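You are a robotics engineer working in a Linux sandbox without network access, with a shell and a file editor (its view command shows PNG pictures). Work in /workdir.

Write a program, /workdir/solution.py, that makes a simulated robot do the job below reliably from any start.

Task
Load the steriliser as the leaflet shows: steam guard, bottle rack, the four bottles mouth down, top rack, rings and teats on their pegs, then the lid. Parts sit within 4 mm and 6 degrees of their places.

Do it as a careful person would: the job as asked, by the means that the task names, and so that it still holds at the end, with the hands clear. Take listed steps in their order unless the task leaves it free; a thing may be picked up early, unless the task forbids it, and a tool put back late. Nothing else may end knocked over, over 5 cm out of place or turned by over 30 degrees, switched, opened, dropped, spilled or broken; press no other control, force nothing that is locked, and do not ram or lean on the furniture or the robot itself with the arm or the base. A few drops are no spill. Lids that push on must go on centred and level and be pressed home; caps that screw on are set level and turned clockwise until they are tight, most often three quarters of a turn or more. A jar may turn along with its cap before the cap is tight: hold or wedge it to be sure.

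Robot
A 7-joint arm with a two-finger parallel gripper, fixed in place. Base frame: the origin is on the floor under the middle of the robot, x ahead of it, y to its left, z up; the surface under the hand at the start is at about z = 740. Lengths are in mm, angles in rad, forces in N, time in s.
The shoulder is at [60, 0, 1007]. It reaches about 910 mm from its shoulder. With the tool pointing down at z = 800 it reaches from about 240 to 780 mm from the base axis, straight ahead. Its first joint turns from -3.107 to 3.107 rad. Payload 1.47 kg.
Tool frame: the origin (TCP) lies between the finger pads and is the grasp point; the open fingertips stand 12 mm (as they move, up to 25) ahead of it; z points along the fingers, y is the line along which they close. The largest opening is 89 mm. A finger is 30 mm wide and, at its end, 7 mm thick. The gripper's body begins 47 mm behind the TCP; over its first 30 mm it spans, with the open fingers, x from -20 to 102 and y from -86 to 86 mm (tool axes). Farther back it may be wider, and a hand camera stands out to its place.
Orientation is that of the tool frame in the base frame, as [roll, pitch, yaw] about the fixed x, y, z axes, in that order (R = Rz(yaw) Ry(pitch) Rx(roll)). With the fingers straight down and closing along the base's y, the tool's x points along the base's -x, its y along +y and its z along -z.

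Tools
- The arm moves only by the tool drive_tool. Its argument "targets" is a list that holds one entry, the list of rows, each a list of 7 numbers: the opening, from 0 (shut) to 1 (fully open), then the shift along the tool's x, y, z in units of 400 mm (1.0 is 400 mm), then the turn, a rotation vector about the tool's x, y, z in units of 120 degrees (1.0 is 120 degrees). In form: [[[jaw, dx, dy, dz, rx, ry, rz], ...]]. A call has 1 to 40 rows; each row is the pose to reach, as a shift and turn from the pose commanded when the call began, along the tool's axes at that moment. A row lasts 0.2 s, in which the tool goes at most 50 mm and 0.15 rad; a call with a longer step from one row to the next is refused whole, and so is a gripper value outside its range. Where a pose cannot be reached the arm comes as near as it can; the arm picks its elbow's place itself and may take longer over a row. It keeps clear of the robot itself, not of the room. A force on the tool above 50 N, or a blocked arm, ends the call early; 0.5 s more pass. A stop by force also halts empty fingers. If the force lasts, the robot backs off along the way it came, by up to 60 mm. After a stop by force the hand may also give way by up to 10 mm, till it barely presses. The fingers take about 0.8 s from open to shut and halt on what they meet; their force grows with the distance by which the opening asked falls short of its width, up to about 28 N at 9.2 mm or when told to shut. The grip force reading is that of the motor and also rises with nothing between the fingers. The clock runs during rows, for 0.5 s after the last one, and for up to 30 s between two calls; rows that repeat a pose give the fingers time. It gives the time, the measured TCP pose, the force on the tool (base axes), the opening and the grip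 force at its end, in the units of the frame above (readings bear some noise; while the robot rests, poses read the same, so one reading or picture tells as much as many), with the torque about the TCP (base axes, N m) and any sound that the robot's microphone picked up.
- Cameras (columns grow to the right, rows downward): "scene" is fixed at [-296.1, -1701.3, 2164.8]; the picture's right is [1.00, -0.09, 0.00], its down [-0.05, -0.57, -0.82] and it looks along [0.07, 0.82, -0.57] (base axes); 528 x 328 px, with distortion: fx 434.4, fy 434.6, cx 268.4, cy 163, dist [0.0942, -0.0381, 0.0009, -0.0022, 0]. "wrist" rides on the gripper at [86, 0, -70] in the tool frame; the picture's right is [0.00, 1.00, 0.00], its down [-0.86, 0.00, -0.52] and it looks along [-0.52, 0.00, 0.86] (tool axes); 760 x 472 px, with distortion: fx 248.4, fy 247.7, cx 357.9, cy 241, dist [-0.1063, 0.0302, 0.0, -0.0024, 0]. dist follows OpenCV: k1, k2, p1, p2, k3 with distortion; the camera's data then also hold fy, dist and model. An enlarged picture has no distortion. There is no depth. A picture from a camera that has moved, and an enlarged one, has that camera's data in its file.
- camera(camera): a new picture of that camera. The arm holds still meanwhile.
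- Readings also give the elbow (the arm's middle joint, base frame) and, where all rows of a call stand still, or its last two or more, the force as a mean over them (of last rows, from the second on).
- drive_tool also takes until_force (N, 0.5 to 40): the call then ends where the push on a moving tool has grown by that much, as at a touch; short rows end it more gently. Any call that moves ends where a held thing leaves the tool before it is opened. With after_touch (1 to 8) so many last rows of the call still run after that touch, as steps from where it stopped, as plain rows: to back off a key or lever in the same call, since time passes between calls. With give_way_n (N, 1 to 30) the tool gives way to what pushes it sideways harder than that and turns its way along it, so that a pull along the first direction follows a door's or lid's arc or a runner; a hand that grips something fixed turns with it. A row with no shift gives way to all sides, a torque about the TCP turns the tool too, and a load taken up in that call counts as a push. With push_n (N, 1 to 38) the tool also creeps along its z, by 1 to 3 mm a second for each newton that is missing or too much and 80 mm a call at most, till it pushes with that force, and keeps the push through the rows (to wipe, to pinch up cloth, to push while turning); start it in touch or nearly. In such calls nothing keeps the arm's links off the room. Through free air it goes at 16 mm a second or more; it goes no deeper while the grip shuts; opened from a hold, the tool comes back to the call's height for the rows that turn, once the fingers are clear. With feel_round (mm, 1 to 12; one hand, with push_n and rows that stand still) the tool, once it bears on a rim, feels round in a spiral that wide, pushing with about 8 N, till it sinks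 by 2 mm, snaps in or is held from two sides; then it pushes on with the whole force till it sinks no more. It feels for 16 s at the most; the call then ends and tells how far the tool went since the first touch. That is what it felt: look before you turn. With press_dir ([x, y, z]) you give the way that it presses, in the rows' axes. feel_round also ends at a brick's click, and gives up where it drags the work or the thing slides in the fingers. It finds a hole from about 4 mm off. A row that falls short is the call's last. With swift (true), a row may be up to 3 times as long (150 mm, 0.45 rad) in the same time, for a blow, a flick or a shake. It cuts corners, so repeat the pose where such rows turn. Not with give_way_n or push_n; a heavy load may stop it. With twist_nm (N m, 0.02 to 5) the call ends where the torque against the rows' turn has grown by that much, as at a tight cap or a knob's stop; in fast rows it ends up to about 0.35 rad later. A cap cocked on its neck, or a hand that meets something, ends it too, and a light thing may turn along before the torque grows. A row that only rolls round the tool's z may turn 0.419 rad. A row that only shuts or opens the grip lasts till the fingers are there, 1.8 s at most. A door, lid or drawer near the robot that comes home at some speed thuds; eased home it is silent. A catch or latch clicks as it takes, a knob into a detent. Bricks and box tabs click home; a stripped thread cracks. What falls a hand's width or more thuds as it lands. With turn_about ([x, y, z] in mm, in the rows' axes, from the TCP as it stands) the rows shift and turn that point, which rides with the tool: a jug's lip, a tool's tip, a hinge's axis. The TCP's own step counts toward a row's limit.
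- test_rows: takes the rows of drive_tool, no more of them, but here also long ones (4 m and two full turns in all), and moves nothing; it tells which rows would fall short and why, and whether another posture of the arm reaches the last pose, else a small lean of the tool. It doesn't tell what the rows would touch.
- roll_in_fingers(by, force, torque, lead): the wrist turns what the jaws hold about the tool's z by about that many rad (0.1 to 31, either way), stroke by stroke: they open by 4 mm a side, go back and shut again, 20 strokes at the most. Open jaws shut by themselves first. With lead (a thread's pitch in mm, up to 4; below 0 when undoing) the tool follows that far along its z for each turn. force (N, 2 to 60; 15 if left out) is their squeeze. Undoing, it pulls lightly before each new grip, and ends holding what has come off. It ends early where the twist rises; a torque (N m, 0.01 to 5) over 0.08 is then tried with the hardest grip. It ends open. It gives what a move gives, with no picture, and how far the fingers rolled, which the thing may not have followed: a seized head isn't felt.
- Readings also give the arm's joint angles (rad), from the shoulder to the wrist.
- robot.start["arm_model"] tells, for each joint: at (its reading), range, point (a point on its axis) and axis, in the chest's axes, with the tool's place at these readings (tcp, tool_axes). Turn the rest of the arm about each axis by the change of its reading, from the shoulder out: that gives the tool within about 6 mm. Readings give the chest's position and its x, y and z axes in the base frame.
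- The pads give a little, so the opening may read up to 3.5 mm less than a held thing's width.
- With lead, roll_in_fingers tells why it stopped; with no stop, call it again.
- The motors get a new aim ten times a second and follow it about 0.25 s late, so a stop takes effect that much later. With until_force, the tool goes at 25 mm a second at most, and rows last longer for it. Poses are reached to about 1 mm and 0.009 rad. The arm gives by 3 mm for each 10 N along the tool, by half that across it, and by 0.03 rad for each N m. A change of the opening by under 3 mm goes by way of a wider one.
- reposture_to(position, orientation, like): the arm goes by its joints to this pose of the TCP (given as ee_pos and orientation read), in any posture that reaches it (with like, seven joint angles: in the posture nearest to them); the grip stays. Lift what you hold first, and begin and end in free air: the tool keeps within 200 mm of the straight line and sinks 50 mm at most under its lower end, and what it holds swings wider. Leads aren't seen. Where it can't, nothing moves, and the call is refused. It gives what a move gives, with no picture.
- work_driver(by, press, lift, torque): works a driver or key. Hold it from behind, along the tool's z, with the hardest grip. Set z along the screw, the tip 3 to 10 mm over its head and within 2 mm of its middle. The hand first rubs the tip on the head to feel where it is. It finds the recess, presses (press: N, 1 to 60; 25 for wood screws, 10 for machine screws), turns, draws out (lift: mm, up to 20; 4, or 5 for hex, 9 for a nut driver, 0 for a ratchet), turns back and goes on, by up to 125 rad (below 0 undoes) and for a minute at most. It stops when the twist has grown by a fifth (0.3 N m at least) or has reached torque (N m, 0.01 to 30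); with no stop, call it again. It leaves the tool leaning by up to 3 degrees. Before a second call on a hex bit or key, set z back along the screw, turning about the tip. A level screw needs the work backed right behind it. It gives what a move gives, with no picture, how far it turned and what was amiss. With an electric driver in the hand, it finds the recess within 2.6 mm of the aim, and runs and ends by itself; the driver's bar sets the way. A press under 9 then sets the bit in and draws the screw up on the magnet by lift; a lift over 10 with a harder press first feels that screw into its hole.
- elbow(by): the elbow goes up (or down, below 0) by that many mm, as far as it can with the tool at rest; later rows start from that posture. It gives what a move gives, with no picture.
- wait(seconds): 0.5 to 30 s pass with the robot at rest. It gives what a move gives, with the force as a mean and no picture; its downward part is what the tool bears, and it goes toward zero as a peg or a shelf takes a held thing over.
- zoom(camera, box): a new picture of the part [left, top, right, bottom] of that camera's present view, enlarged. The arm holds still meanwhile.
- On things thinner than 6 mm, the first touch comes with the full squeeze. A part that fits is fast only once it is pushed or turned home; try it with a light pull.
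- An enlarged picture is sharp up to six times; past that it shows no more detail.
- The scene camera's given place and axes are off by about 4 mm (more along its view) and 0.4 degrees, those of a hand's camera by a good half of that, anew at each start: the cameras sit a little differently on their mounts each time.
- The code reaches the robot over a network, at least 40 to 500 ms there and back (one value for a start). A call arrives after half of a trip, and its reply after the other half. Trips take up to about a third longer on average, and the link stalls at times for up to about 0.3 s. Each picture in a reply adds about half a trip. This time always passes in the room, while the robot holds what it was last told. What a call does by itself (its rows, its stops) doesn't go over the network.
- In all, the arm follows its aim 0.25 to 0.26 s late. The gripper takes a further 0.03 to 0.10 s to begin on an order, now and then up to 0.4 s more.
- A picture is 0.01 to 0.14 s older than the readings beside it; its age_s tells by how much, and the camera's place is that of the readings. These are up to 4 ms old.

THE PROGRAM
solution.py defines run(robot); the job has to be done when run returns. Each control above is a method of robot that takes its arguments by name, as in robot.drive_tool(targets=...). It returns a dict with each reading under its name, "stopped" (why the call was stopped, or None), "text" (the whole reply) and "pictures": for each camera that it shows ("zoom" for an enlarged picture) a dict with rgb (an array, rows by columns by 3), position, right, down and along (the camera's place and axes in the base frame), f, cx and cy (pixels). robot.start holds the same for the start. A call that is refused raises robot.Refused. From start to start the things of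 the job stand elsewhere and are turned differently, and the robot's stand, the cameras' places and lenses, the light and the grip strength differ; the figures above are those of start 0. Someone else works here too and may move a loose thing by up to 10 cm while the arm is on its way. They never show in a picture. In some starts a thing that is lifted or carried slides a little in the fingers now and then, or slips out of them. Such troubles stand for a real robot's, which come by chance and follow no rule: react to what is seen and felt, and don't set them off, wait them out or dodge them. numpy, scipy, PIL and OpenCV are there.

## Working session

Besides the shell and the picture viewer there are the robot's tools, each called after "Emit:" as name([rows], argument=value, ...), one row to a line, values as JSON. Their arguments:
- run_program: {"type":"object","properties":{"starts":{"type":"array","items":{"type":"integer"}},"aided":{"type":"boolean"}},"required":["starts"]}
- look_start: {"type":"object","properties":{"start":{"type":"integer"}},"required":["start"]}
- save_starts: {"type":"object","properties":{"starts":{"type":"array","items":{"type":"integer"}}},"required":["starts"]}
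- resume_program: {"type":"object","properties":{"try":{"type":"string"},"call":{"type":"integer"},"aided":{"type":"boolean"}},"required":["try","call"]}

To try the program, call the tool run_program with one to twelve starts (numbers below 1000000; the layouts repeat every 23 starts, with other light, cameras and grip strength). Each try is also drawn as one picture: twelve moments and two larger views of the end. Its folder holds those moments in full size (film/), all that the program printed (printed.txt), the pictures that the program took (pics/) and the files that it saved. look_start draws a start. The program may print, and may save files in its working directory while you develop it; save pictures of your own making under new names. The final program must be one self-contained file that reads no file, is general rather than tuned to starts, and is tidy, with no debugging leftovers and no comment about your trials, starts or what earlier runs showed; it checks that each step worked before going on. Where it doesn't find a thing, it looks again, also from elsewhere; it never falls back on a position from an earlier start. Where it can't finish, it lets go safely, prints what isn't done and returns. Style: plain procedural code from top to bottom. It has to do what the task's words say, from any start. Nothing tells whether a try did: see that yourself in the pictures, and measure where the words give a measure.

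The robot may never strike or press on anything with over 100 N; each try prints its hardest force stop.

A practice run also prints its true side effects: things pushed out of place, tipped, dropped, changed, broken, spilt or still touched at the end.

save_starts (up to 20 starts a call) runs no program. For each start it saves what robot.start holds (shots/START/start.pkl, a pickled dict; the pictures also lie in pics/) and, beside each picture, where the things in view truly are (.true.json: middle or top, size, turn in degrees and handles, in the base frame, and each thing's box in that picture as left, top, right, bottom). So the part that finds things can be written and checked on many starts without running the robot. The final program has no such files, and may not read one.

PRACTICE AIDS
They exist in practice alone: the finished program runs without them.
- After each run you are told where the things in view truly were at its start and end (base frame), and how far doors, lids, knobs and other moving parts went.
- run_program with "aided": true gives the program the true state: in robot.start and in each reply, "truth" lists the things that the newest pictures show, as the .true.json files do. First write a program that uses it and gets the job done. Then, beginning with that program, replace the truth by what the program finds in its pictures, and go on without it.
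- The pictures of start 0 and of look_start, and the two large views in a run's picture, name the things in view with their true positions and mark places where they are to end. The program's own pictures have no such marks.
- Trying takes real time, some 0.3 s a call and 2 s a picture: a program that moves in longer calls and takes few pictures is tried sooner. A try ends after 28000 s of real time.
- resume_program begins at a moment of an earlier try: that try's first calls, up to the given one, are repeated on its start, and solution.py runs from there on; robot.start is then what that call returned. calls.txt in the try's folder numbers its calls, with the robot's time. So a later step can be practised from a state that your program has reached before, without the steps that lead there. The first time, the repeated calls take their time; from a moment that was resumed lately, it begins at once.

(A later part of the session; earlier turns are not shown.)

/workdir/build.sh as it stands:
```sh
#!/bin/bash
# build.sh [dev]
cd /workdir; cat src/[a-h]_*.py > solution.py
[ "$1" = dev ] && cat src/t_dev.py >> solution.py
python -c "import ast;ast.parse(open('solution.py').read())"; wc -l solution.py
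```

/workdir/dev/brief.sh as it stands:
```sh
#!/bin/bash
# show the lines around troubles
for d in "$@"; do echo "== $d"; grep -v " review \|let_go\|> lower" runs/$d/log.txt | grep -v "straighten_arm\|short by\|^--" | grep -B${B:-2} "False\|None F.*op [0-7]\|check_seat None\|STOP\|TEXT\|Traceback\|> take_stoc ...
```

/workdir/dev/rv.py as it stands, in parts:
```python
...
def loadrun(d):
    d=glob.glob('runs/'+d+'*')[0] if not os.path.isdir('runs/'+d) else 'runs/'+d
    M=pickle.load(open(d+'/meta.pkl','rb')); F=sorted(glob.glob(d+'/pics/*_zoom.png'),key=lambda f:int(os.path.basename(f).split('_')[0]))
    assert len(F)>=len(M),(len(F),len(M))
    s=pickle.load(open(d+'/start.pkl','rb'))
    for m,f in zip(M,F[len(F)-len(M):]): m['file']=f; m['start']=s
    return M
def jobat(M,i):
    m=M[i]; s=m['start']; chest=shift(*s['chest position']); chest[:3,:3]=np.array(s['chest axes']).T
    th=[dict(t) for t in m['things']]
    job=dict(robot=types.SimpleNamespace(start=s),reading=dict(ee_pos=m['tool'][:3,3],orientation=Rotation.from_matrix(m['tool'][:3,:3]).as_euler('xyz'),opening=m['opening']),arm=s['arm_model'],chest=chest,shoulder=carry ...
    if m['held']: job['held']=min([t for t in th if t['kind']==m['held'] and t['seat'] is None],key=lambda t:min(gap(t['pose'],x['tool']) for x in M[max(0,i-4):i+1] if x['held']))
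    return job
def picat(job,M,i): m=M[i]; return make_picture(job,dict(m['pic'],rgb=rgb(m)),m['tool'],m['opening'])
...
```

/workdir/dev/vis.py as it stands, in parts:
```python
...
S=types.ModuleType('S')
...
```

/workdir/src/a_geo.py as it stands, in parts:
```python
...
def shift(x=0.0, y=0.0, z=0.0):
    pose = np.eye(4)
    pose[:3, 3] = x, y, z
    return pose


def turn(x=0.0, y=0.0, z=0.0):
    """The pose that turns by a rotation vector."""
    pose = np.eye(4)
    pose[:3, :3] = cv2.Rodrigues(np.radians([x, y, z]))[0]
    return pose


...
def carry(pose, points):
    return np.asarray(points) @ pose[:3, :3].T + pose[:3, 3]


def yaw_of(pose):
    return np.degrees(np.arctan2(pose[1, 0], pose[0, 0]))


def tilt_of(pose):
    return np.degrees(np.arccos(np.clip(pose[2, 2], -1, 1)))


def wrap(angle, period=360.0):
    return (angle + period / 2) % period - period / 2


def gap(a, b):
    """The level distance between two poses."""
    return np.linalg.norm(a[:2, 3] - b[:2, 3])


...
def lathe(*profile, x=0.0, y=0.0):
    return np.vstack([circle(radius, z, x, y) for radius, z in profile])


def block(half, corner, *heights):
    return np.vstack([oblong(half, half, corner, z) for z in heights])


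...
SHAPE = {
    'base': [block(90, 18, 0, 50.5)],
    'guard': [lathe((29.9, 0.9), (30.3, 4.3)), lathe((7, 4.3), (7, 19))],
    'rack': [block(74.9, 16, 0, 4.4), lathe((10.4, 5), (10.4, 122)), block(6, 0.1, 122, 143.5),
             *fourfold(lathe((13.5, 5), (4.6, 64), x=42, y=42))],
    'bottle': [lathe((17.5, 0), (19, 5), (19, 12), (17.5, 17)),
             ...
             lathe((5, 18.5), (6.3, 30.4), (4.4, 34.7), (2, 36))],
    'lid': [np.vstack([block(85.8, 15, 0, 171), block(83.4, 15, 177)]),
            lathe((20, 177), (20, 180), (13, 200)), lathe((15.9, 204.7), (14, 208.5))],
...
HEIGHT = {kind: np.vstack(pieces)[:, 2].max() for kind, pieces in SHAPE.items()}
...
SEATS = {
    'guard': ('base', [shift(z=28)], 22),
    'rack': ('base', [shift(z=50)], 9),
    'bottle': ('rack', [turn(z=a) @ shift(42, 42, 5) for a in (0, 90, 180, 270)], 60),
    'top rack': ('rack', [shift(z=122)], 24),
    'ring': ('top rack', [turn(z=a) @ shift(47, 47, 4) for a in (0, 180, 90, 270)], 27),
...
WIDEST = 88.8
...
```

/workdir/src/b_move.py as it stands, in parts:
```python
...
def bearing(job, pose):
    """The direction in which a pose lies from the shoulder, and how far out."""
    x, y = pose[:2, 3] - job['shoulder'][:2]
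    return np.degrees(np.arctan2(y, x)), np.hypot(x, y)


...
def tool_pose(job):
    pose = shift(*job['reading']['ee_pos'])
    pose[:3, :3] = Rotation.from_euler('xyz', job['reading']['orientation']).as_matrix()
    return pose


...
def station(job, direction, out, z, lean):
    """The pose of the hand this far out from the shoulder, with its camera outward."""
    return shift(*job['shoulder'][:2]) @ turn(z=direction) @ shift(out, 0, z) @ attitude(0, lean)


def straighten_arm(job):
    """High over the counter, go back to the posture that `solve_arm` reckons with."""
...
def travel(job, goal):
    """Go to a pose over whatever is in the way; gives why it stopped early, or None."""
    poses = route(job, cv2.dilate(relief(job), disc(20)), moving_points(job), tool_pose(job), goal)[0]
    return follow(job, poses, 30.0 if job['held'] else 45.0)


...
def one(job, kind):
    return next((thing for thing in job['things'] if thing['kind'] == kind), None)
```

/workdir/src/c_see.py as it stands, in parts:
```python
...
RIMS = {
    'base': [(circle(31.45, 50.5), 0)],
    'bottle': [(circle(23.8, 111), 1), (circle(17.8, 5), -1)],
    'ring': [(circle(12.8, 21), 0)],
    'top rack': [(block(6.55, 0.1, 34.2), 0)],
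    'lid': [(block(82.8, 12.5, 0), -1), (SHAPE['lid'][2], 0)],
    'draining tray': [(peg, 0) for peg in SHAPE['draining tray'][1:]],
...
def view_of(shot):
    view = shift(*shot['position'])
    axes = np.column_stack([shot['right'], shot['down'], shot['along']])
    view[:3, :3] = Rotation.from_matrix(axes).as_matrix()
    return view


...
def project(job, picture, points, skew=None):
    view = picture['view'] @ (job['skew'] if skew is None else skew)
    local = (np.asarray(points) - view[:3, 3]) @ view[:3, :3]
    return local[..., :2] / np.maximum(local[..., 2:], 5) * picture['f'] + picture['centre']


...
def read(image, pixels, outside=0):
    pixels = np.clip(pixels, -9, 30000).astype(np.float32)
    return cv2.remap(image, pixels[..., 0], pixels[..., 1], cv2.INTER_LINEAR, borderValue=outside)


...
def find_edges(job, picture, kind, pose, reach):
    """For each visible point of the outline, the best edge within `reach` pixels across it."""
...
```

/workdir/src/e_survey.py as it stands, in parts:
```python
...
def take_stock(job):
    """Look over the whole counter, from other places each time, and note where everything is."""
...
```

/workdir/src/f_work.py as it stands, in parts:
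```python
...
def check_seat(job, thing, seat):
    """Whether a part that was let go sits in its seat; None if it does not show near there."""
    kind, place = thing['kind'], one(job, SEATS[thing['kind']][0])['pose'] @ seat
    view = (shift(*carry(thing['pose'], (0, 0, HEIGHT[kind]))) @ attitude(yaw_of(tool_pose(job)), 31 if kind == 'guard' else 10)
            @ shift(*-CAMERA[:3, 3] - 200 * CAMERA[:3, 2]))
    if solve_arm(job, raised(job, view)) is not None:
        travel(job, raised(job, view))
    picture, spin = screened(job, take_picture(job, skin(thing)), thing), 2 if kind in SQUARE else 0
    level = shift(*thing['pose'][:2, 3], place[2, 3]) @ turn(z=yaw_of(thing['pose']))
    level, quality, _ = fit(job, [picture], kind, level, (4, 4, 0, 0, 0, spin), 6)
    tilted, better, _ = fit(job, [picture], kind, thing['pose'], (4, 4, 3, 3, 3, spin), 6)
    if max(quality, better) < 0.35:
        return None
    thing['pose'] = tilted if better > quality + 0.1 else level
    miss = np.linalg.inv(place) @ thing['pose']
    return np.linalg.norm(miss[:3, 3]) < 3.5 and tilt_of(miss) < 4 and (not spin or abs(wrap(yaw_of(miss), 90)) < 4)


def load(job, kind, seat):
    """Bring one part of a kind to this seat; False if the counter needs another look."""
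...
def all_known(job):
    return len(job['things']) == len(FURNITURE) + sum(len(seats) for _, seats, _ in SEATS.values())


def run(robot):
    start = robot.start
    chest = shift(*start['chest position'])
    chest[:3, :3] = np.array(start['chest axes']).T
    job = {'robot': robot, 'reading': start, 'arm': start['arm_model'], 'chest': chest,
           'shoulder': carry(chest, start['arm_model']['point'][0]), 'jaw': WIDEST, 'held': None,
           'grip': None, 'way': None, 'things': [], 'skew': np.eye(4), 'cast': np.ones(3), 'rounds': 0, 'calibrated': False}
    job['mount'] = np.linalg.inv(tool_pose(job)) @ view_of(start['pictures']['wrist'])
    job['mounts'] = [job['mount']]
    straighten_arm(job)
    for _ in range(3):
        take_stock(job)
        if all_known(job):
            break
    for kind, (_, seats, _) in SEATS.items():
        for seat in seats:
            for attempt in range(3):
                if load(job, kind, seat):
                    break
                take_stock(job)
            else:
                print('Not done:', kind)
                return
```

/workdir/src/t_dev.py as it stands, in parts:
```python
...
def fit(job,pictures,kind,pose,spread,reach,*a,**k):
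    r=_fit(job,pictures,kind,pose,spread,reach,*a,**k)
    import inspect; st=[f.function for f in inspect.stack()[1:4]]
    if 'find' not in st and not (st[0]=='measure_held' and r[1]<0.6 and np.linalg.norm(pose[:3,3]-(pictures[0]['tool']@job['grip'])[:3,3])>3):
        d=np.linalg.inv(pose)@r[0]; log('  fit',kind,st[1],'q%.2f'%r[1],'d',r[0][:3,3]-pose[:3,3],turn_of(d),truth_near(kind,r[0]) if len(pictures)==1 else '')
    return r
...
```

View /workdir/view/a.png

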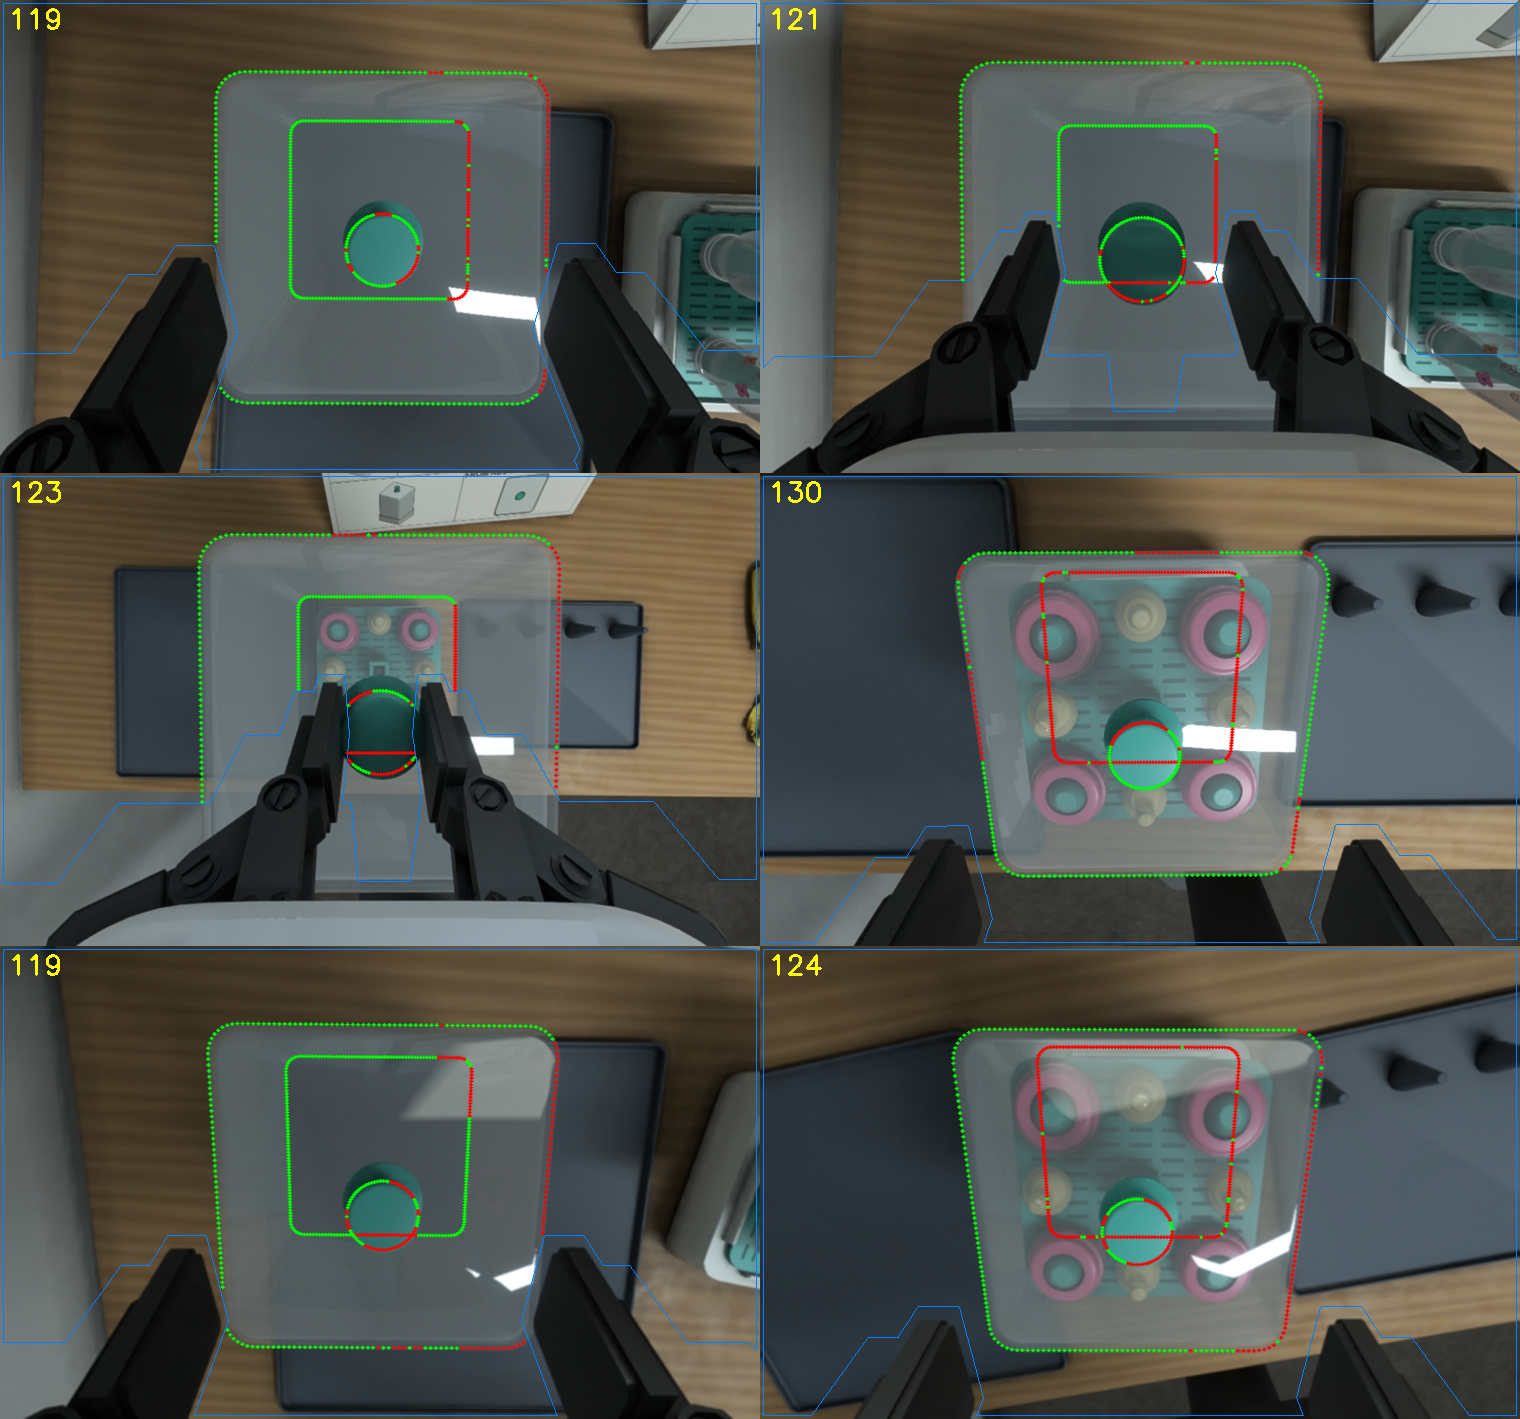

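```bash
cd /workdir && export OMP_NUM_THREADS=1 && cat > dev/lid2.py <<'E'
from rv import *
D=[]
for r in ('013_start14','013_start15','013_start17','013_start18'):
    M=loadrun(r)
    for i in range(len(M)-14,len(M)):
        T=[x for x in M[i]['truth'] or [] if x['name']=='steriliser lid']
        job=jobat(M,i); t=one(job,'lid')
        if not T or gap(M[i]['tool'],shift(*T[0]['centre']))>120 or M[i]['opening']<20 or M[i]['tool'][2,3]<T[0]['foot_top_z'][1]-30: continue
        if not(job['held'] is t or M[i]['tag'] in('look_at','g','check_seat')) : continue
        pic=picat(job,M,i); T=T[0]
        p0=pic['tool']@job['grip'] if job['held'] else t['pose']
        p=shift(T['centre'][0],T['centre'][1],T['foot_top_z'][0])@turn(z=yaw_of(p0))
        if job['held']: continue
        D.append((job,pic,p))
print(len(D))
def setp(v):
    S.SHAPE['lid']=[np.vstack([block(v[0],v[7],0,v[1]),block(v[2],v[7],v[3])]),lathe((20,177),(20,180),(13,200)),lathe((v[5],v[6]),(14,208.5))]
    S.RIMS['lid']=[(block(v[4],12.5,0),-1),(S.SHAPE['lid'][2],0)]
from scipy.optimize import least_squares
v=np.array([85.8,171,83.4,177,82.8,15.9,204.7,15.])
# residuals of each edge family against the distance from the model
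for it in range(1):
    for job,pic,p in D:
        setp(v); q,qq,_=fit(job,[pic],'lid',p,(1,1,0,0,0,2),3)
        P,N,Q,g=find_edges(job,pic,'lid',q,6); W=carry(q,P); uv=project(job,pic,W)
        d=((Q-uv)*N).sum(1)*carry(np.linalg.inv(pic['view']),W)[:,2]/pic['f']
        out=[]
        for name,m in (('top',(P[:,2]>160)&(P[:,2]<180)&(abs(P[:,:2]).max(1)>80)),('foot',(P[:,2]<1)&(abs(P[:,:2]).max(1)<83)),('knob',P[:,2]>200)):
            s=name
            for n in ((1,0),(-1,0),(0,1),(0,-1)):
                k=m&g&(N@n>0.9); s+=' %5.1f'%np.median(d[k]) if k.sum()>3 else '     -'
            out.append(s)
        print(' | '.join(out),'dist %.0f z %.0f'%(np.linalg.norm(pic['view'][:3,3]-carry(q,(0,0,177))),q[2,3]))
E
python dev/lid2.py
```

```text
20
top   1.3   0.2   0.4   0.6 | foot   0.2   0.0  -0.1   0.9 | knob   1.4  -1.3   0.5  -0.8 dist 215 z 744
top   1.1   0.0   0.9   0.1 | foot  -0.1   0.4   0.6   0.3 | knob   0.5   0.2   1.2  -0.3 dist 177 z 744
top   0.8   0.2     -   0.1 | foot  -0.4   0.5   0.6   0.5 | knob   0.8   0.2   1.5  -0.2 dist 148 z 744
top   1.3   0.1   0.8   0.0 | foot   0.2   1.9   4.7   2.5 | knob   0.7  -1.1   1.4  -1.8 dist 230 z 790
top   0.9   0.3   0.6   0.0 | foot   1.8   1.6  -0.1   2.6 | knob  -0.8  -1.1   1.2  -2.1 dist 198 z 790
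top   0.8   0.1   0.5  -0.1 | foot  -1.2  -2.6  -5.9   2.6 | knob  -0.3  -0.1   0.7  -2.2 dist 160 z 790
top   0.0   0.7   0.2  -0.0 | foot  -1.0  -0.9   4.7   2.3 | knob  -0.1   0.6   0.4   0.6 dist 137 z 790
top   0.4   1.0   0.0   0.3 | foot   2.0   3.5   2.8  -3.5 | knob  -0.1  -0.5   0.6  -1.1 dist 231 z 790
top   1.1   0.7   1.2   0.1 | foot   0.4   0.2   1.1  -0.3 | knob   0.4  -0.4   1.3  -1.6 dist 214 z 744
top   1.0   0.3   1.1   0.1 | foot   0.5   0.2   1.0  -0.2 | knob   0.2   0.3   1.5   0.1 dist 172 z 744
top   1.1   0.2     -   0.0 | foot   0.6   0.3   1.3  -0.1 | knob   0.4   0.4   1.5   0.1 dist 145 z 744
top   0.3   1.1   2.8   0.5 | foot   2.3   3.2   3.8   0.8 | knob  -0.6  -0.5   0.7  -1.0 dist 231 z 790
top  -3.2     -     -   0.1 | foot   0.2     -     -     - | knob   1.6   1.8   1.3   2.3 dist 217 z 744
top  -1.4     -     -   0.0 | foot     -     -     -   0.2 | knob   1.1   1.4   1.0   1.7 dist 177 z 744
top  -1.7     -     -   0.1 | foot     -     -   0.6     - | knob   0.4   1.0   0.8   1.7 dist 149 z 744
top   0.5   0.4  -0.0   1.0 | foot     -  -1.3   2.9     - | knob   0.1  -1.1   0.0  -0.8 dist 229 z 790
top   1.0   0.2   0.8   0.1 | foot   0.4  -0.0   0.6   0.0 | knob   0.6  -1.0   1.1  -1.6 dist 214 z 744
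top   1.0   0.1   0.9   0.0 | foot   0.5   0.2   0.7   0.0 | knob   0.4   0.0   1.3   0.2 dist 171 z 744
top   0.9   0.0   1.1   0.0 | foot   0.3   0.4   1.0  -0.2 | knob   0.5  -0.1   1.1   0.2 dist 146 z 744
top   1.3   0.0   0.6   0.0 | foot   1.5   2.6   3.3   1.9 | knob   0.8  -1.6   1.1  -1.4 dist 231 z 790
```

```bash
cd /workdir && export OMP_NUM_THREADS=1 && cat > dev/ed.py <<'E'
def sub(f,a,b):
    f='/workdir/src/'+f; s=open(f).read(); assert s.count(a)==1,(f,a,s.count(a)); open(f,'w').write(s.replace(a,b))
def cut(f,a,b,new):
    f='/workdir/src/'+f; s=open(f).read(); i=s.index(a); j=s.index(b,i) if b else len(s); open(f,'w').write(s[:i]+new+s[j:])
E
cd dev && python - <<'E'
from ed import *
sub('a_geo.py',"block(85.8, 15, 0, 171), block(83.4, 15, 177)","block(86.3, 15, 0, 171), block(84, 15, 177)")
sub('c_see.py',"block(82.8, 12.5, 0)","block(83.1, 12.5, 0)")
sub('f_work.py',"""    miss = np.linalg.inv(place) @ thing['pose']
    return np.linalg.norm(miss[:3, 3]) < 3.5 and tilt_of(miss) < 4 and (not spin or abs(wrap(yaw_of(miss), 90)) < 4)
""","""    miss, middle = np.linalg.inv(place) @ thing['pose'], (0, 0, HEIGHT[kind] / 2)
    askew = max(tilt_of(miss), abs(wrap(yaw_of(miss), 90)) if spin else 0)
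    return np.linalg.norm(carry(miss, middle) - middle) < 3.5 and askew < 4
""")
cut('f_work.py',"def run(robot)",None,'''def load_all(job):
    """Find everything and load it in order, as far as that goes."""
    straighten_arm(job)
    for _ in range(3):
        take_stock(job)
        if all_known(job) and job['calibrated']:
            break
    if not job['calibrated']:
        return
    for kind, (_, seats, _) in SEATS.items():
        for seat in seats:
            for _ in range(5):
                if load(job, kind, seat):
                    break
                take_stock(job)
            else:
                return


def run(robot):
    start = robot.start
    chest = shift(*start['chest position'])
    chest[:3, :3] = np.array(start['chest axes']).T
    job = {'robot': robot, 'reading': start, 'arm': start['arm_model'], 'chest': chest,
           'shoulder': carry(chest, start['arm_model']['point'][0]), 'jaw': WIDEST,
           'held': None, 'way': None, 'grip': None, 'things': [], 'rounds': 0,
           'skew': np.eye(4), 'cast': np.ones(3), 'calibrated': False}
    job['mount'] = np.linalg.inv(tool_pose(job)) @ view_of(start['pictures']['wrist'])
    job['mounts'] = [job['mount']]
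    load_all(job)
    travel(job, station(job, bearing(job, tool_pose(job))[0], 330, 1150, 20))
    for kind, (_, seats, _) in SEATS.items():
        loaded = sum(thing['kind'] == kind and thing['seat'] is not None for thing in job['things'])
        if loaded < len(seats):
            print(f'Not done: {kind} ({loaded} of {len(seats)} loaded)')
''')
E
cd .. && python dev/lid2.py | head -8; ./build.sh dev
```

```text
20
top   1.3   0.2   0.4   0.6 | foot   0.2   0.0  -0.1   0.9 | knob   1.4  -1.3   0.5  -0.8 dist 215 z 744
top   1.1   0.0   0.9   0.1 | foot  -0.1   0.4   0.6   0.3 | knob   0.5   0.2   1.2  -0.3 dist 177 z 744
top   0.8   0.2     -   0.1 | foot  -0.4   0.5   0.6   0.5 | knob   0.8   0.2   1.5  -0.2 dist 148 z 744
top   1.3   0.1   0.8   0.0 | foot   0.2   1.9   4.7   2.5 | knob   0.7  -1.1   1.4  -1.8 dist 230 z 790
top   0.9   0.3   0.6   0.0 | foot   1.8   1.6  -0.1   2.6 | knob  -0.8  -1.1   1.2  -2.1 dist 198 z 790
top   0.8   0.1   0.5  -0.1 | foot  -1.2  -2.6  -5.9   2.6 | knob  -0.3  -0.1   0.7  -2.2 dist 160 z 790
top   0.0   0.7   0.2  -0.0 | foot  -1.0  -0.9   4.7   2.3 | knob  -0.1   0.6   0.4   0.6 dist 137 z 790
1217 solution.py
```

Emit:
run_program(starts=[33,39,19,20,21,22], aided=true)

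```text
start 33: the program ran to its end; ended at 856 s after 641 calls; force stops 0; side effects: none; picture: runs/014_start33/film.png
truly, at the start (base frame, mm): steriliser base middle [435.0, 380.0, 769.0], turned -51.0 degrees; steam guard middle [594.0, 440.0, 749.0], turned -42.0 degrees; bottle rack middle [204.0, 472.0, 817.0], turned -42.0 degrees; top rack middle [73.0, 590.0, 761.0], turned -42.0 degrees; steriliser lid middle [207.0, 719.0, 848.0], turned -42.0 degrees; washed bottle middle [589.0, 302.0, 800.0], turned -45.0 degrees; washed ring middle [268.0, 289.0, 750.0], turned -160.0 degrees; washed teat middle [465.0, 205.0, 762.0], turned -145.0 degrees; washed bottle middle [720.0, 272.0, 796.0], turned 32.0 degrees; washed ring middle [643.0, 143.0, 754.0], turned -18.0 degrees; washed teat middle [445.0, 128.0, 758.0], turned 142.0 degrees; washed bottle middle [536.0, 240.0, 800.0], turned -85.0 degrees; washed ring middle [527.0, 145.0, 754.0], turned -139.0 degrees; washed teat middle [759.0, 168.0, 762.0], turned -47.0 degrees; washed bottle middle [644.0, 25.0, 800.0], turned 67.0 degrees; washed ring middle [733.0, 93.0, 754.0], turned 103.0 degrees
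truly, at the end (base frame, mm): steriliser base middle [435.0, 380.0, 769.0], turned -51.0 degrees; bottle rack middle [433.0, 381.0, 863.0], turned -51.0 degrees; top rack middle [433.0, 381.0, 929.0], turned -141.0 degrees; steriliser lid middle [437.0, 380.0, 894.0], turned -51.0 degrees; washed bottle middle [492.0, 374.0, 851.0], turned -37.0 degrees; washed ring middle [427.0, 315.0, 926.0], turned 108.0 degrees; washed teat middle [476.0, 415.0, 934.0], turned -63.0 degrees; washed bottle middle [427.0, 321.0, 851.0], turned 95.0 degrees; washed ring middle [367.0, 387.0, 926.0], turned 52.0 degrees; washed teat middle [390.0, 345.0, 934.0], turned -92.0 degrees; washed bottle middle [375.0, 387.0, 851.0], turned -77.0 degrees; washed ring middle [440.0, 446.0, 926.0], turned -159.0 degrees; washed teat middle [469.0, 338.0, 934.0], turned -98.0 degrees; washed ring middle [498.0, 374.0, 926.0], turned 88.0 degrees; washed teat middle [399.0, 424.0, 934.0], turned 148.0 degrees

start 39: the program ran to its end; ended at 852 s after 624 calls; force stops 0; side effects: none; picture: runs/014_start39/film.png
truly, at the start (base frame, mm): steriliser base middle [572.0, 71.0, 769.0], turned 165.0 degrees; steam guard middle [656.0, 253.0, 753.0], turned 57.0 degrees; bottle rack middle [418.0, 287.0, 817.0], turned -90.0 degrees; top rack middle [418.0, 463.0, 761.0], turned -90.0 degrees; steriliser lid middle [603.0, 450.0, 848.0], turned -90.0 degrees; washed bottle middle [716.0, -285.0, 796.0], turned 180.0 degrees; washed ring middle [347.0, 0.0, 750.0], turned 7.0 degrees; washed teat middle [336.0, -114.0, 758.0], turned 75.0 degrees; washed bottle middle [589.0, -217.0, 800.0], turned -115.0 degrees; washed ring middle [599.0, -142.0, 754.0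], turned -166.0 degrees; washed teat middle [676.0, -183.0, 758.0], turned -155.0 degrees; washed bottle middle [412.0, 77.0, 796.0], turned 6.0 degrees; washed ring middle [492.0, -478.0, 750.0], turned 24.0 degrees; washed teat middle [512.0, -244.0, 762.0], turned 92.0 degrees; washed bottle middle [763.0, -396.0, 796.0], turned 87.0 degrees; washed ring middle [406.0, -194.0, 754.0], turned -81.0 degrees
truly, at the end (base frame, mm): steriliser base middle [572.0, 71.0, 769.0], turned 165.0 degrees; bottle rack middle [573.0, 72.0, 863.0], turned -105.0 degrees; top rack middle [573.0, 71.0, 929.0], turned 166.0 degrees; steriliser lid middle [573.0, 71.0, 894.0], turned -104.0 degrees; washed bottle middle [603.0, 20.0, 851.0], turned 178.0 degrees; washed ring middle [630.0, 105.0, 926.0], turned -43.0 degrees; washed teat middle [521.0, 86.0, 934.0], turned 92.0 degrees; washed bottle middle [523.0, 42.0, 851.0], turned -64.0 degrees; washed ring middle [516.0, 36.0, 926.0], turned -71.0 degrees; washed teat middle [627.0, 58.0, 934.0], turned -31.0 degrees; washed ring middle [607.0, 15.0, 926.0], turned 87.0 degrees; washed teat middle [560.0, 18.0, 934.0], turned 125.0 degrees; washed ring middle [540.0, 129.0, 926.0], turned -47.0 degrees; washed teat middle [587.0, 125.0, 934.0], turned -154.0 degrees

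start 19: the program ran to its end; ended at 820 s after 654 calls; force stops 0; side effects: none; picture: runs/014_start19/film.png
truly, at the start (base frame, mm): steriliser base middle [332.0, 360.0, 769.0], turned 65.0 degrees; steam guard middle [302.0, 631.0, 753.0], turned 33.0 degrees; bottle rack middle [128.0, 463.0, 817.0], turned -45.0 degrees; top rack middle [4.0, 588.0, 761.0], turned -45.0 degrees; steriliser lid middle [144.0, 709.0, 848.0], turned -45.0 degrees; washed bottle middle [214.0, 233.0, 796.0], turned 170.0 degrees; washed ring middle [433.0, 498.0, 750.0], turned -106.0 degrees; washed teat middle [444.0, 257.0, 762.0], turned -22.0 degrees; washed bottle middle [410.0, 70.0, 796.0], turned -108.0 degrees; washed ring middle [455.0, 8.0, 750.0], turned 34.0 degrees; washed teat middle [629.0, 311.0, 758.0], turned -15.0 degrees; washed bottle middle [560.0, 388.0, 796.0], turned 109.0 degrees; washed ring middle [681.0, -7.0, 750.0], turned -75.0 degrees; washed bottle middle [512.0, 86.0, 800.0], turned 120.0 degrees; washed ring middle [455.0, 150.0, 754.0], turned -8.0 degrees; washed teat middle [484.0, 224.0, 762.0], turned -40.0 degrees
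truly, at the end (base frame, mm): steriliser base middle [332.0, 360.0, 769.0], turned 65.0 degrees; bottle rack middle [330.0, 359.0, 863.0], turned -25.0 degrees; top rack middle [331.0, 360.0, 929.0], turned -117.0 degrees; steriliser lid middle [331.0, 359.0, 894.0], turned -26.0 degrees; washed bottle middle [349.0, 304.0, 851.0], turned -126.0 degrees; washed ring middle [352.0, 296.0, 926.0], turned 173.0 degrees; washed teat middle [280.0, 384.0, 934.0], turned 60.0 degrees; washed bottle middle [275.0, 339.0, 851.0], turned -69.0 degrees; washed ring middle [394.0, 380.0, 926.0], turned 67.0 degrees; washed teat middle [356.0, 408.0, 934.0], turned -60.0 degrees; washed bottle middle [387.0, 380.0, 851.0], turned 90.0 degrees; washed ring middle [268.0, 338.0, 926.0], turned 37.0 degrees; washed teat middle [380.0, 335.0, 934.0], turned -149.0 degrees; washed ring middle [310.0, 422.0, 926.0], turned -16.0 degrees; washed teat middle [306.0, 311.0, 934.0], turned -2.0 degrees

start 20: the program ran to its end; ended at 915 s after 658 calls; force stops 0; side effects: none; picture: runs/014_start20/film.png
truly, at the start (base frame, mm): steriliser base middle [530.0, 215.0, 769.0], turned -89.0 degrees; steam guard middle [676.0, 174.0, 749.0], turned 3.0 degrees; bottle rack middle [408.0, 434.0, 817.0], turned -93.0 degrees; top rack middle [418.0, 609.0, 761.0], turned -93.0 degrees; steriliser lid middle [602.0, 586.0, 848.0], turned -93.0 degrees; washed bottle middle [421.0, -93.0, 800.0], turned 7.0 degrees; washed ring middle [659.0, -40.0, 750.0], turned -95.0 degrees; washed teat middle [394.0, 294.0, 758.0], turned -68.0 degrees; washed bottle middle [415.0, 19.0, 800.0], turned 148.0 degrees; washed ring middle [337.0, 198.0, 750.0],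 turned 153.0 degrees; washed bottle middle [591.0, -154.0, 800.0], turned -89.0 degrees; washed ring middle [560.0, -320.0, 750.0], turned 34.0 degrees; washed teat middle [320.0, -187.0, 758.0], turned 117.0 degrees; washed bottle middle [342.0, -67.0, 796.0], turned 103.0 degrees; washed ring middle [739.0, -137.0, 750.0], turned 19.0 degrees; washed teat middle [589.0, -71.0, 762.0], turned -151.0 degrees
truly, at the end (base frame, mm): steriliser base middle [530.0, 215.0, 769.0], turned -89.0 degrees; bottle rack middle [531.0, 216.0, 863.0], turned -179.0 degrees; top rack middle [531.0, 216.0, 929.0], turned -179.0 degrees; steriliser lid middle [532.0, 215.0, 894.0], turned -89.0 degrees; washed bottle middle [489.0, 173.0, 851.0], turned 68.0 degrees; washed ring middle [578.0, 169.0, 926.0], turned -83.0 degrees; washed teat middle [531.0, 160.0, 934.0], turned 148.0 degrees; washed bottle middle [488.0, 257.0, 851.0], turned 131.0 degrees; washed ring middle [485.0, 169.0, 926.0], turned 39.0 degrees; washed teat middle [531.0, 271.0, 934.0], turned -40.0 degrees; washed ring middle [484.0, 262.0, 926.0], turned 108.0 degrees; washed teat middle [586.0, 218.0, 934.0], turned 179.0 degrees; washed bottle middle [573.0, 176.0, 851.0], turned 69.0 degrees; washed ring middle [576.0, 263.0, 926.0], turned 21.0 degrees; washed teat middle [476.0, 216.0, 934.0], turned -62.0 degrees

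start 21: the program ran to its end; ended at 382 s after 248 calls; force stops 0; side effects: none; picture: runs/014_start21/film.png
truly, at the start (base frame, mm): steriliser base middle [487.0, 158.0, 769.0], turned 89.0 degrees; steam guard middle [531.0, 349.0, 753.0], turned 73.0 degrees; bottle rack middle [359.0, 398.0, 817.0], turned -94.0 degrees; top rack middle [370.0, 574.0, 761.0], turned -94.0 degrees; steriliser lid middle [554.0, 549.0, 848.0], turned -94.0 degrees; washed bottle middle [322.0, 100.0, 796.0], turned -99.0 degrees; washed ring middle [651.0, 43.0, 750.0], turned 41.0 degrees; washed teat middle [474.0, -353.0, 758.0], turned -61.0 degrees; washed bottle middle [279.0, -82.0, 796.0], turned 10.0 degrees; washed ring middle [629.0, -318.0, 750.0], turned 34.0 degrees; washed teat middle [355.0, 232.0, 758.0], turned 180.0 degrees; washed bottle middle [617.0, -99.0, 796.0], turned 49.0 degrees; washed ring middle [521.0, -200.0, 754.0], turned -41.0 degrees; washed teat middle [287.0, -352.0, 758.0], turned 46.0 degrees; washed bottle middle [651.0, -181.0, 796.0], turned 169.0 degrees; washed ring middle [409.0, -42.0, 754.0], turned 112.0 degrees
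truly, at the end (base frame, mm): steriliser base middle [487.0, 158.0, 769.0], turned 89.0 degrees; steam guard middle [487.0, 158.0, 777.0], turned 78.0 degrees; bottle rack middle [359.0, 398.0, 817.0], turned -94.0 degrees; top rack middle [370.0, 574.0, 761.0], turned -94.0 degrees; steriliser lid middle [554.0, 549.0, 848.0], turned -94.0 degrees; washed bottle middle [322.0, 100.0, 796.0], turned -99.0 degrees; washed ring middle [651.0, 43.0, 750.0], turned 41.0 degrees; washed teat middle [474.0, -353.0, 758.0], turned -61.0 degrees; washed bottle middle [279.0, -82.0, 796.0], turned 10.0 degrees; washed ring middle [629.0, -318.0, 750.0], turned 34.0 degrees; washed teat middle [355.0, 232.0, 758.0], turned 180.0 degrees; washed bottle middle [617.0, -99.0, 796.0], turned 49.0 degrees; washed ring middle [521.0, -200.0, 754.0], turned -41.0 degrees; washed teat middle [287.0, -352.0, 758.0], turned 46.0 degrees; washed bottle middle [651.0, -181.0, 796.0], turned 169.0 degrees; washed ring middle [409.0, -42.0, 754.0], turned 112.0 degrees
Not done: guard (0 of 1 loaded)
Not done: rack (0 of 1 loaded)
Not done: bottle (0 of 4 loaded)
Not done: top rack (0 of 1 loaded)
Not done: ring (0 of 4 loaded)
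Not done: teat (0 of 4 loaded)
Not done: lid (0 of 1 loaded)

start 22: the program ran to its end; ended at 869 s after 657 calls; force stops 0; side effects: none; picture: runs/014_start22/film.png
truly, at the start (base frame, mm): steriliser base middle [450.0, 352.0, 769.0], turned -41.0 degrees; steam guard middle [405.0, 523.0, 753.0], turned 114.0 degrees; bottle rack middle [234.0, 428.0, 817.0], turned -45.0 degrees; top rack middle [110.0, 552.0, 761.0], turned -45.0 degrees; steriliser lid middle [250.0, 674.0, 848.0], turned -45.0 degrees; washed bottle middle [715.0, 324.0, 796.0], turned -71.0 degrees; washed ring middle [445.0, 105.0, 750.0], turned 79.0 degrees; washed teat middle [646.0, 70.0, 762.0], turned -100.0 degrees; washed bottle middle [555.0, 228.0, 800.0], turned 72.0 degrees; washed ring middle [701.0, 1.0, 754.0], turned 142.0 degrees; washed bottle middle [701.0, 166.0, 800.0], turned 111.0 degrees; washed ring middle [564.0, 470.0, 750.0], turned 152.0 degrees; washed bottle middle [876.0, 178.0, 796.0], turned -79.0 degrees; washed ring middle [503.0, 44.0, 750.0], turned 123.0 degrees; washed teat middle [568.0, -37.0, 758.0], turned 37.0 degrees; draining tray middle [651.0, 127.0, 772.0], turned -45.0 degrees
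truly, at the end (base frame, mm): steriliser base middle [450.0, 352.0, 769.0], turned -41.0 degrees; bottle rack middle [450.0, 351.0, 863.0], turned -41.0 degrees; top rack middle [450.0, 351.0, 929.0], turned -131.0 degrees; steriliser lid middle [450.0, 351.0, 894.0], turned -40.0 degrees; washed bottle middle [509.0, 356.0, 851.0], turned -94.0 degrees; washed ring middle [384.0, 345.0, 926.0], turned 129.0 degrees; washed teat middle [414.0, 309.0, 934.0], turned -61.0 degrees; washed bottle middle [390.0, 347.0, 851.0], turned 91.0 degrees; washed ring middle [455.0, 285.0, 926.0], turned -85.0 degrees; washed teat middle [491.0, 314.0, 934.0], turned -169.0 degrees; washed ring middle [515.0, 355.0, 926.0], turned -165.0 degrees; washed teat middle [486.0, 393.0, 934.0], turned -131.0 degrees; washed bottle middle [453.0, 292.0, 851.0], turned 2.0 degrees; washed ring middle [445.0, 417.0, 926.0], turned 93.0 degrees; washed teat middle [409.0, 387.0, 934.0], turned 94.0 degrees
```

```bash
cd /workdir && grep -v review runs/014_start21/log.txt | cut -c1-150 | sed -n 3,60p
```

```text
   0 #2   p-1  > take_stock 
  31 #20  p5   > straighten_arm 
  34 #22  p5   < straighten_arm None F [0.6, 0.4, 0.6] op 88.6
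  48 #31  p8   > calibrate 
  48 #31  p8   > straighten_arm 
  60 #33  p8   < straighten_arm None F [-0.3, 0.3, 0.5] op 88.6
  76 #42  p11  > straighten_arm 
  80 #44  p11  < straighten_arm None F [0.3, -1.4, -0.2] op 88.6
  88 #50  p13    fit base g q1.00 d [ 3.8  0.2 -0.4] [0.  0.  0.1] 
  88 #50  p13  < calibrate True F [-0.4, -0.2, -0.1] op 88.6
  88 #50  p13  < take_stock None F [-0.4, -0.2, -0.1] op 88.6
  88 #50  p13  > take guard[531.1 349.2 744. ]
  96 #53  p14    fit guard still_there q0.91 d [ 0.6 -1.  -0.5] [0. 0. 0.] true[-0.7  0.8  0. ] tilt 0
 100 #56  p15    fit guard still_there q0.97 d [0.  0.1 0.1] [0. 0. 0.] true[-0.7  0.7 -0. ] tilt 0
 108 #64  p16    fit guard still_there q1.00 d [ 0.1 -0.   0.2] [0. 0. 0.] true[-0.8  0.7 -0.2] tilt 0
 114 #69  p17    fit guard take q0.99 d [-0.  -0.6 -0.2] [-0.   0.2 -0. ] true[-0.8  0.1  0.9] tilt 0
 114 #69  p17  < take True F [0.1, -0.1, -0.3] op 14.1
 114 #69  p17  > put guard[531.9 348.4 769.1]
 118 #72  p18    fit base find_stack q0.94 d [ 0.1 -0.3 -0.2] [ 0.   0.  -0.1] true[-0.1  0.2  4.4] tilt 0
 121 #75  p19    fit guard put q1.00 d [-0.1 -0.1 -0.1] [ 0.3 -0.3 -0. ] true[-0.3  0.6  1.1] tilt 0
 128 #81  p19  > lower 
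 132 #83  p19  < lower -0.24070080051888 F [-0.2, 0.2, 0.6] op 14.1
 132 #83  p19  < put True F [-0.2, 0.2, 0.6] op 14.1
 132 #83  p19  > let_go 
 134 #85  p19  < let_go None F [-0.2, 0.2, 0.2] op 22.5
 134 #85  p19  > check_seat guard[487.1 158.1 767.1]
 137 #88  p20    fit guard g q0.81 d [0.8 0.1 0. ] [0. 0. 0.] true[-0.9 -0.1  0.2] tilt 0
 137 #88  p20    fit guard g q0.99 d [ 0.3 -0.1  3.9] [-0.  -0.1  0. ] true[-0.4  0.  -3.5] tilt 0
 137 #88  p20  < check_seat False F [-0.5, 0.1, 0.2] op 88.5
 137 #88  p20  > take guard[487.4 158.  771. ]
 141 #91  p21    fit guard still_there q0.48 d [ 2.   1.  -0.7] [-0. -0.  0.] true[-2.4 -1.  -2.8] tilt 0
 145 #94  p22    fit guard still_there q0.36 d [ 0.7  0.4 -0.3] [-0. -0.  0.] true[-3.1 -1.4 -2.5] tilt 0
 145 #94  p22  < take False F [-0.2, -0.1, -0.3] op 43.6
 145 #94  p22  > take_stock 
 171 #112 p28  > straighten_arm 
 176 #114 p28  < straighten_arm None F [-0.8, -0.3, 0.0] op 88.7
 187 #123 p31  < take_stock None F [-0.6, -0.5, 0.4] op 88.7
 187 #123 p31  > take_stock 
 187 #123 p31  > straighten_arm 
 194 #125 p31  < straighten_arm None F [-0.2, 1.0, -0.3] op 88.7
 217 #143 p37  > straighten_arm 
 220 #145 p37  < straighten_arm None F [0.7, -0.7, -0.7] op 88.7
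 234 #154 p40  < take_stock None F [0.7, -0.2, 0.2] op 88.7
 234 #154 p40  > take_stock 
 234 #154 p40  > straighten_arm 
 242 #156 p40  < straighten_arm None F [-0.4, 0.2, 0.8] op 88.7
 266 #174 p46  > straighten_arm 
 270 #176 p46  < straighten_arm None F [0.1, 0.7, -0.4] op 88.7
 282 #185 p49  < take_stock None F [-0.2, 0.0, -0.4] op 88.7
 282 #185 p49  > take_stock 
 282 #185 p49  > straighten_arm 
 289 #187 p49  < straighten_arm None F [0.0, 1.1, 0.5] op 88.7
 313 #205 p55  > straighten_arm 
 317 #207 p55  < straighten_arm None F [-0.5, 0.3, -0.2] op 88.7
 331 #216 p58  < take_stock None F [-0.4, 0.7, -0.6] op 88.7
 331 #216 p58  > take_stock 
 331 #216 p58  > straighten_arm 
 338 #218 p58  < straighten_arm None F [0.2, 0.4, 0.6] op 88.7
```

```bash
cd /workdir && export OMP_NUM_THREADS=1; R="014_start33 014_start39 014_start19 014_start20 014_start22"; B=1 N=8 dev/brief.sh $R; python dev/events.py $R | grep -v " new " | cut -c1-120; grep -h -A3 "> check_seat" runs/014*/log.txt | grep fit | awk '{k=$5; if(k=="top")k="toprack"; print}' | sed 's/^.*fit //' | paste - - | awk '{print}' | cut -c1-190 | sort | awk 'NR%4==0' | sed 's/\[0. 0. 0.\]//; s/tilt//g'
```

```text
== 014_start33
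 407 #306 p61  > feel_in 
 426 #308 p61  < feel_in None F [2.4, 2.7, 5.9] op 22.1
== 014_start39
 421 #293 p61  > feel_in 
 421 #294 p61  STOP drive_tool stopped in row 2: it sank and bears again, or is held from two sides; the commanded pose is now the meas
 426 #295 p61  < feel_in None F [-0.2, 0.8, 0.5] op 21.8
 839 #616 p123 > feel_in 
 839 #617 p123 STOP drive_tool stopped in row 2: it sank and bears again, or is held from two sides; the commanded pose is now the meas
 844 #618 p123 < feel_in None F [-0.1, -0.2, -2.9] op 30.9
== 014_start19
== 014_start20
== 014_start22
 734 #555 p113   fit teat still_there q0.00 d [0. 0. 0.] [0. 0. 0.] true[61.3 -5.   0.5] tilt 0
 734 #555 p113 < take False F [-0.5, 0.6, 0.2] op 44.0
 734 #555 p113 > take_stock 
014_start33
014_start39
014_start19
014_start20
  p18 in hand guard [-0.4  0.5 -5. ] tilt 1
  p19 in hand guard [-0.9  0.5 -5.4] tilt 1
  p46 in hand bottle [1.4 0.6 2.5] tilt 0
  p47 in hand bottle [1.7 0.4 2.2] tilt 0
  p60 in hand top rack [-0.4  0.4 -5.5] tilt 1
  p61 in hand top rack [-0.1  0.8 -5.3] tilt 1
014_start22
bottle g q0.76 d [0.7 0.1 0. ] [ 0.  0. -0.] true[-1.3  0.5 -2.1]  0	bottle g q0.79 d [-0.1  0.7 -1. ] [-0.4 -1.4  0. ] true[-0.  -0.2  1.2]  0
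bottle g q0.79 d [ 0.5 -0.5  0. ] [ 0.  0. -0.] true[-0.5  0.2  0.5]  0	bottle g q0.79 d [ 0.7  0.  -1.8] [ 0.3 -0.3 -0. ] true[-0.4  0.2  1.6]  0
bottle g q0.82 d [-0.9 -0.9  0. ]  true[ 0.7 -0.3  0.4]  0	bottle g q0.83 d [-0.8 -0.5 -1.3] [ 0.3 -0.4 -0. ] true[ 0.9 -0.3  1.3]  0
bottle g q0.87 d [2.7 1.3 0. ]  true[-0.3 -0.3 -0.4]  0	bottle g q0.87 d [ 2.9  1.5 -0.8] [ 0.4 -0.6 -0. ] true[-0.2 -0.3  0.5]  0
bottle g q0.92 d [-0.3 -0.8  0. ]  true[0.2 0.4 0.3]  0	bottle g q0.87 d [ 0.4 -0.4 -1.1] [-0.3 -0.4 -0. ] true[0.1 0.4 1.1]  0
guard g q1.00 d [-0.2 -0.1  0. ] [ 0.  0. -0.] true[-0.   0.5  0. ]  0	guard g q1.00 d [-0.2 -0.   0.5] [-0.1 -0.   0. ] true[ 0.   0.5 -0.5]  0
lid g q0.80 d [ 1.8 -1.4  0. ] [0.  0.  0.2] true[0.3 0.3 0.2]  0	lid g q0.81 d [ 2.5 -1.5  1.9] [-0.2 -0.1  0.2] true[ 0.1  0.3 -0.1]  0
rack g q0.85 d [-0.6  0.7  0. ]  true[0.3 0.1 1.4]  0	rack g q0.96 d [0.4 0.7 1. ] [ 1.   0.1 -0.3] true[-2.   0.7  0.1]  0
rack g q0.99 d [-0.3 -0.   0. ] [0.  0.  0.1] true[ 0.1 -0.1  1.6]  0	rack g q0.96 d [0.9 0.1 1. ] [-0.1  1.   0. ] true[-2.6 -0.2  0.1]  0
ring g q0.97 d [ 0.5 -3.2  0. ]  true[-0.4 -0.4 -0.4]  0	ring g q0.97 d [ 0.6 -3.2  0.8] [-0.1  0.4 -0. ] true[-0.4 -0.4 -0.3]  0
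ring g q0.99 d [ 0.5 -0.8  0. ] [ 0.  0. -0.] true[-0.2  0.2 -0.1]  0	ring g q0.99 d [ 0.6 -0.7  1.5] [-0.4 -0.5 -0. ] true[-0.2  0.2 -0.2]  0
ring g q1.00 d [ 0.2 -0.8  0. ] [ 0.  0. -0.] true[ 0.1  0.5 -0.1]  0	ring g q0.99 d [ 0.4 -0.8  2.1] [ 0.1 -0.3  0. ] true[ 0.   0.5 -0.3]  0
ring g q1.00 d [-0.9  0.5  0. ]  true[ 0.2  0.1 -0.4]  0	ring g q1.00 d [-0.9  0.4  1.8] [-0.  -0.4 -0. ] true[ 0.2  0.2 -0.6]  0
ring g q1.00 d [0.5 0.8 0. ]  true[-0.1  0.2 -0.2]  0	ring g q1.00 d [0.6 0.7 1.9] [ 0.3 -0.1 -0. ] true[-0.2  0.3 -0.4]  0
teat g q1.00 d [ 0.1 -0.4  0. ]  true[0.4 0.4 0.2]  0	teat g q1.00 d [ 0.1 -0.4 -0.1] [0.  0.1 0. ] true[0.3 0.4 0.1]  0
teat g q1.00 d [-0.2  0.2  0. ] [ 0.  0. -0.] true[-25.8  73.4  -0.5]  0	teat g q1.00 d [-0.2  0.1  1. ] [-0.1  0.4 -0. ] true[-25.8  73.5  -0.2]  0
teat g q1.00 d [0.1 0.5 0. ]  true[ 0.1 -0.2  0.1]  0	teat g q1.00 d [0.1 0.5 1.5] [-0.2 -0.2  0. ] true[ 0.  -0.2  0.1]  0
teat g q1.00 d [0.3 0.4 0. ]  true[0.4 0.5 0.1]  0	teat g q1.00 d [0.2 0.4 1.6] [-0.3  0.3 -0. ] true[0.4 0.5 0.4]  0
teat g q1.00 d [0.4 0.5 0. ]  true[-0.2 -0.1 -0.5]  0	teat g q1.00 d [0.3 0.4 1.8] [-0.3  0.1  0. ] true[-0.2 -0.  -0.2]  0
top rack g q1.00 d [-0.2  0.6  0. ] [0.  0.  0.1] true[0.5 0.6 0.4]  0	top rack g q1.00 d [-0.2  0.6 -0. ] [-0.6  0.   0.1] true[0.4 0.6 0.1]  0
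```

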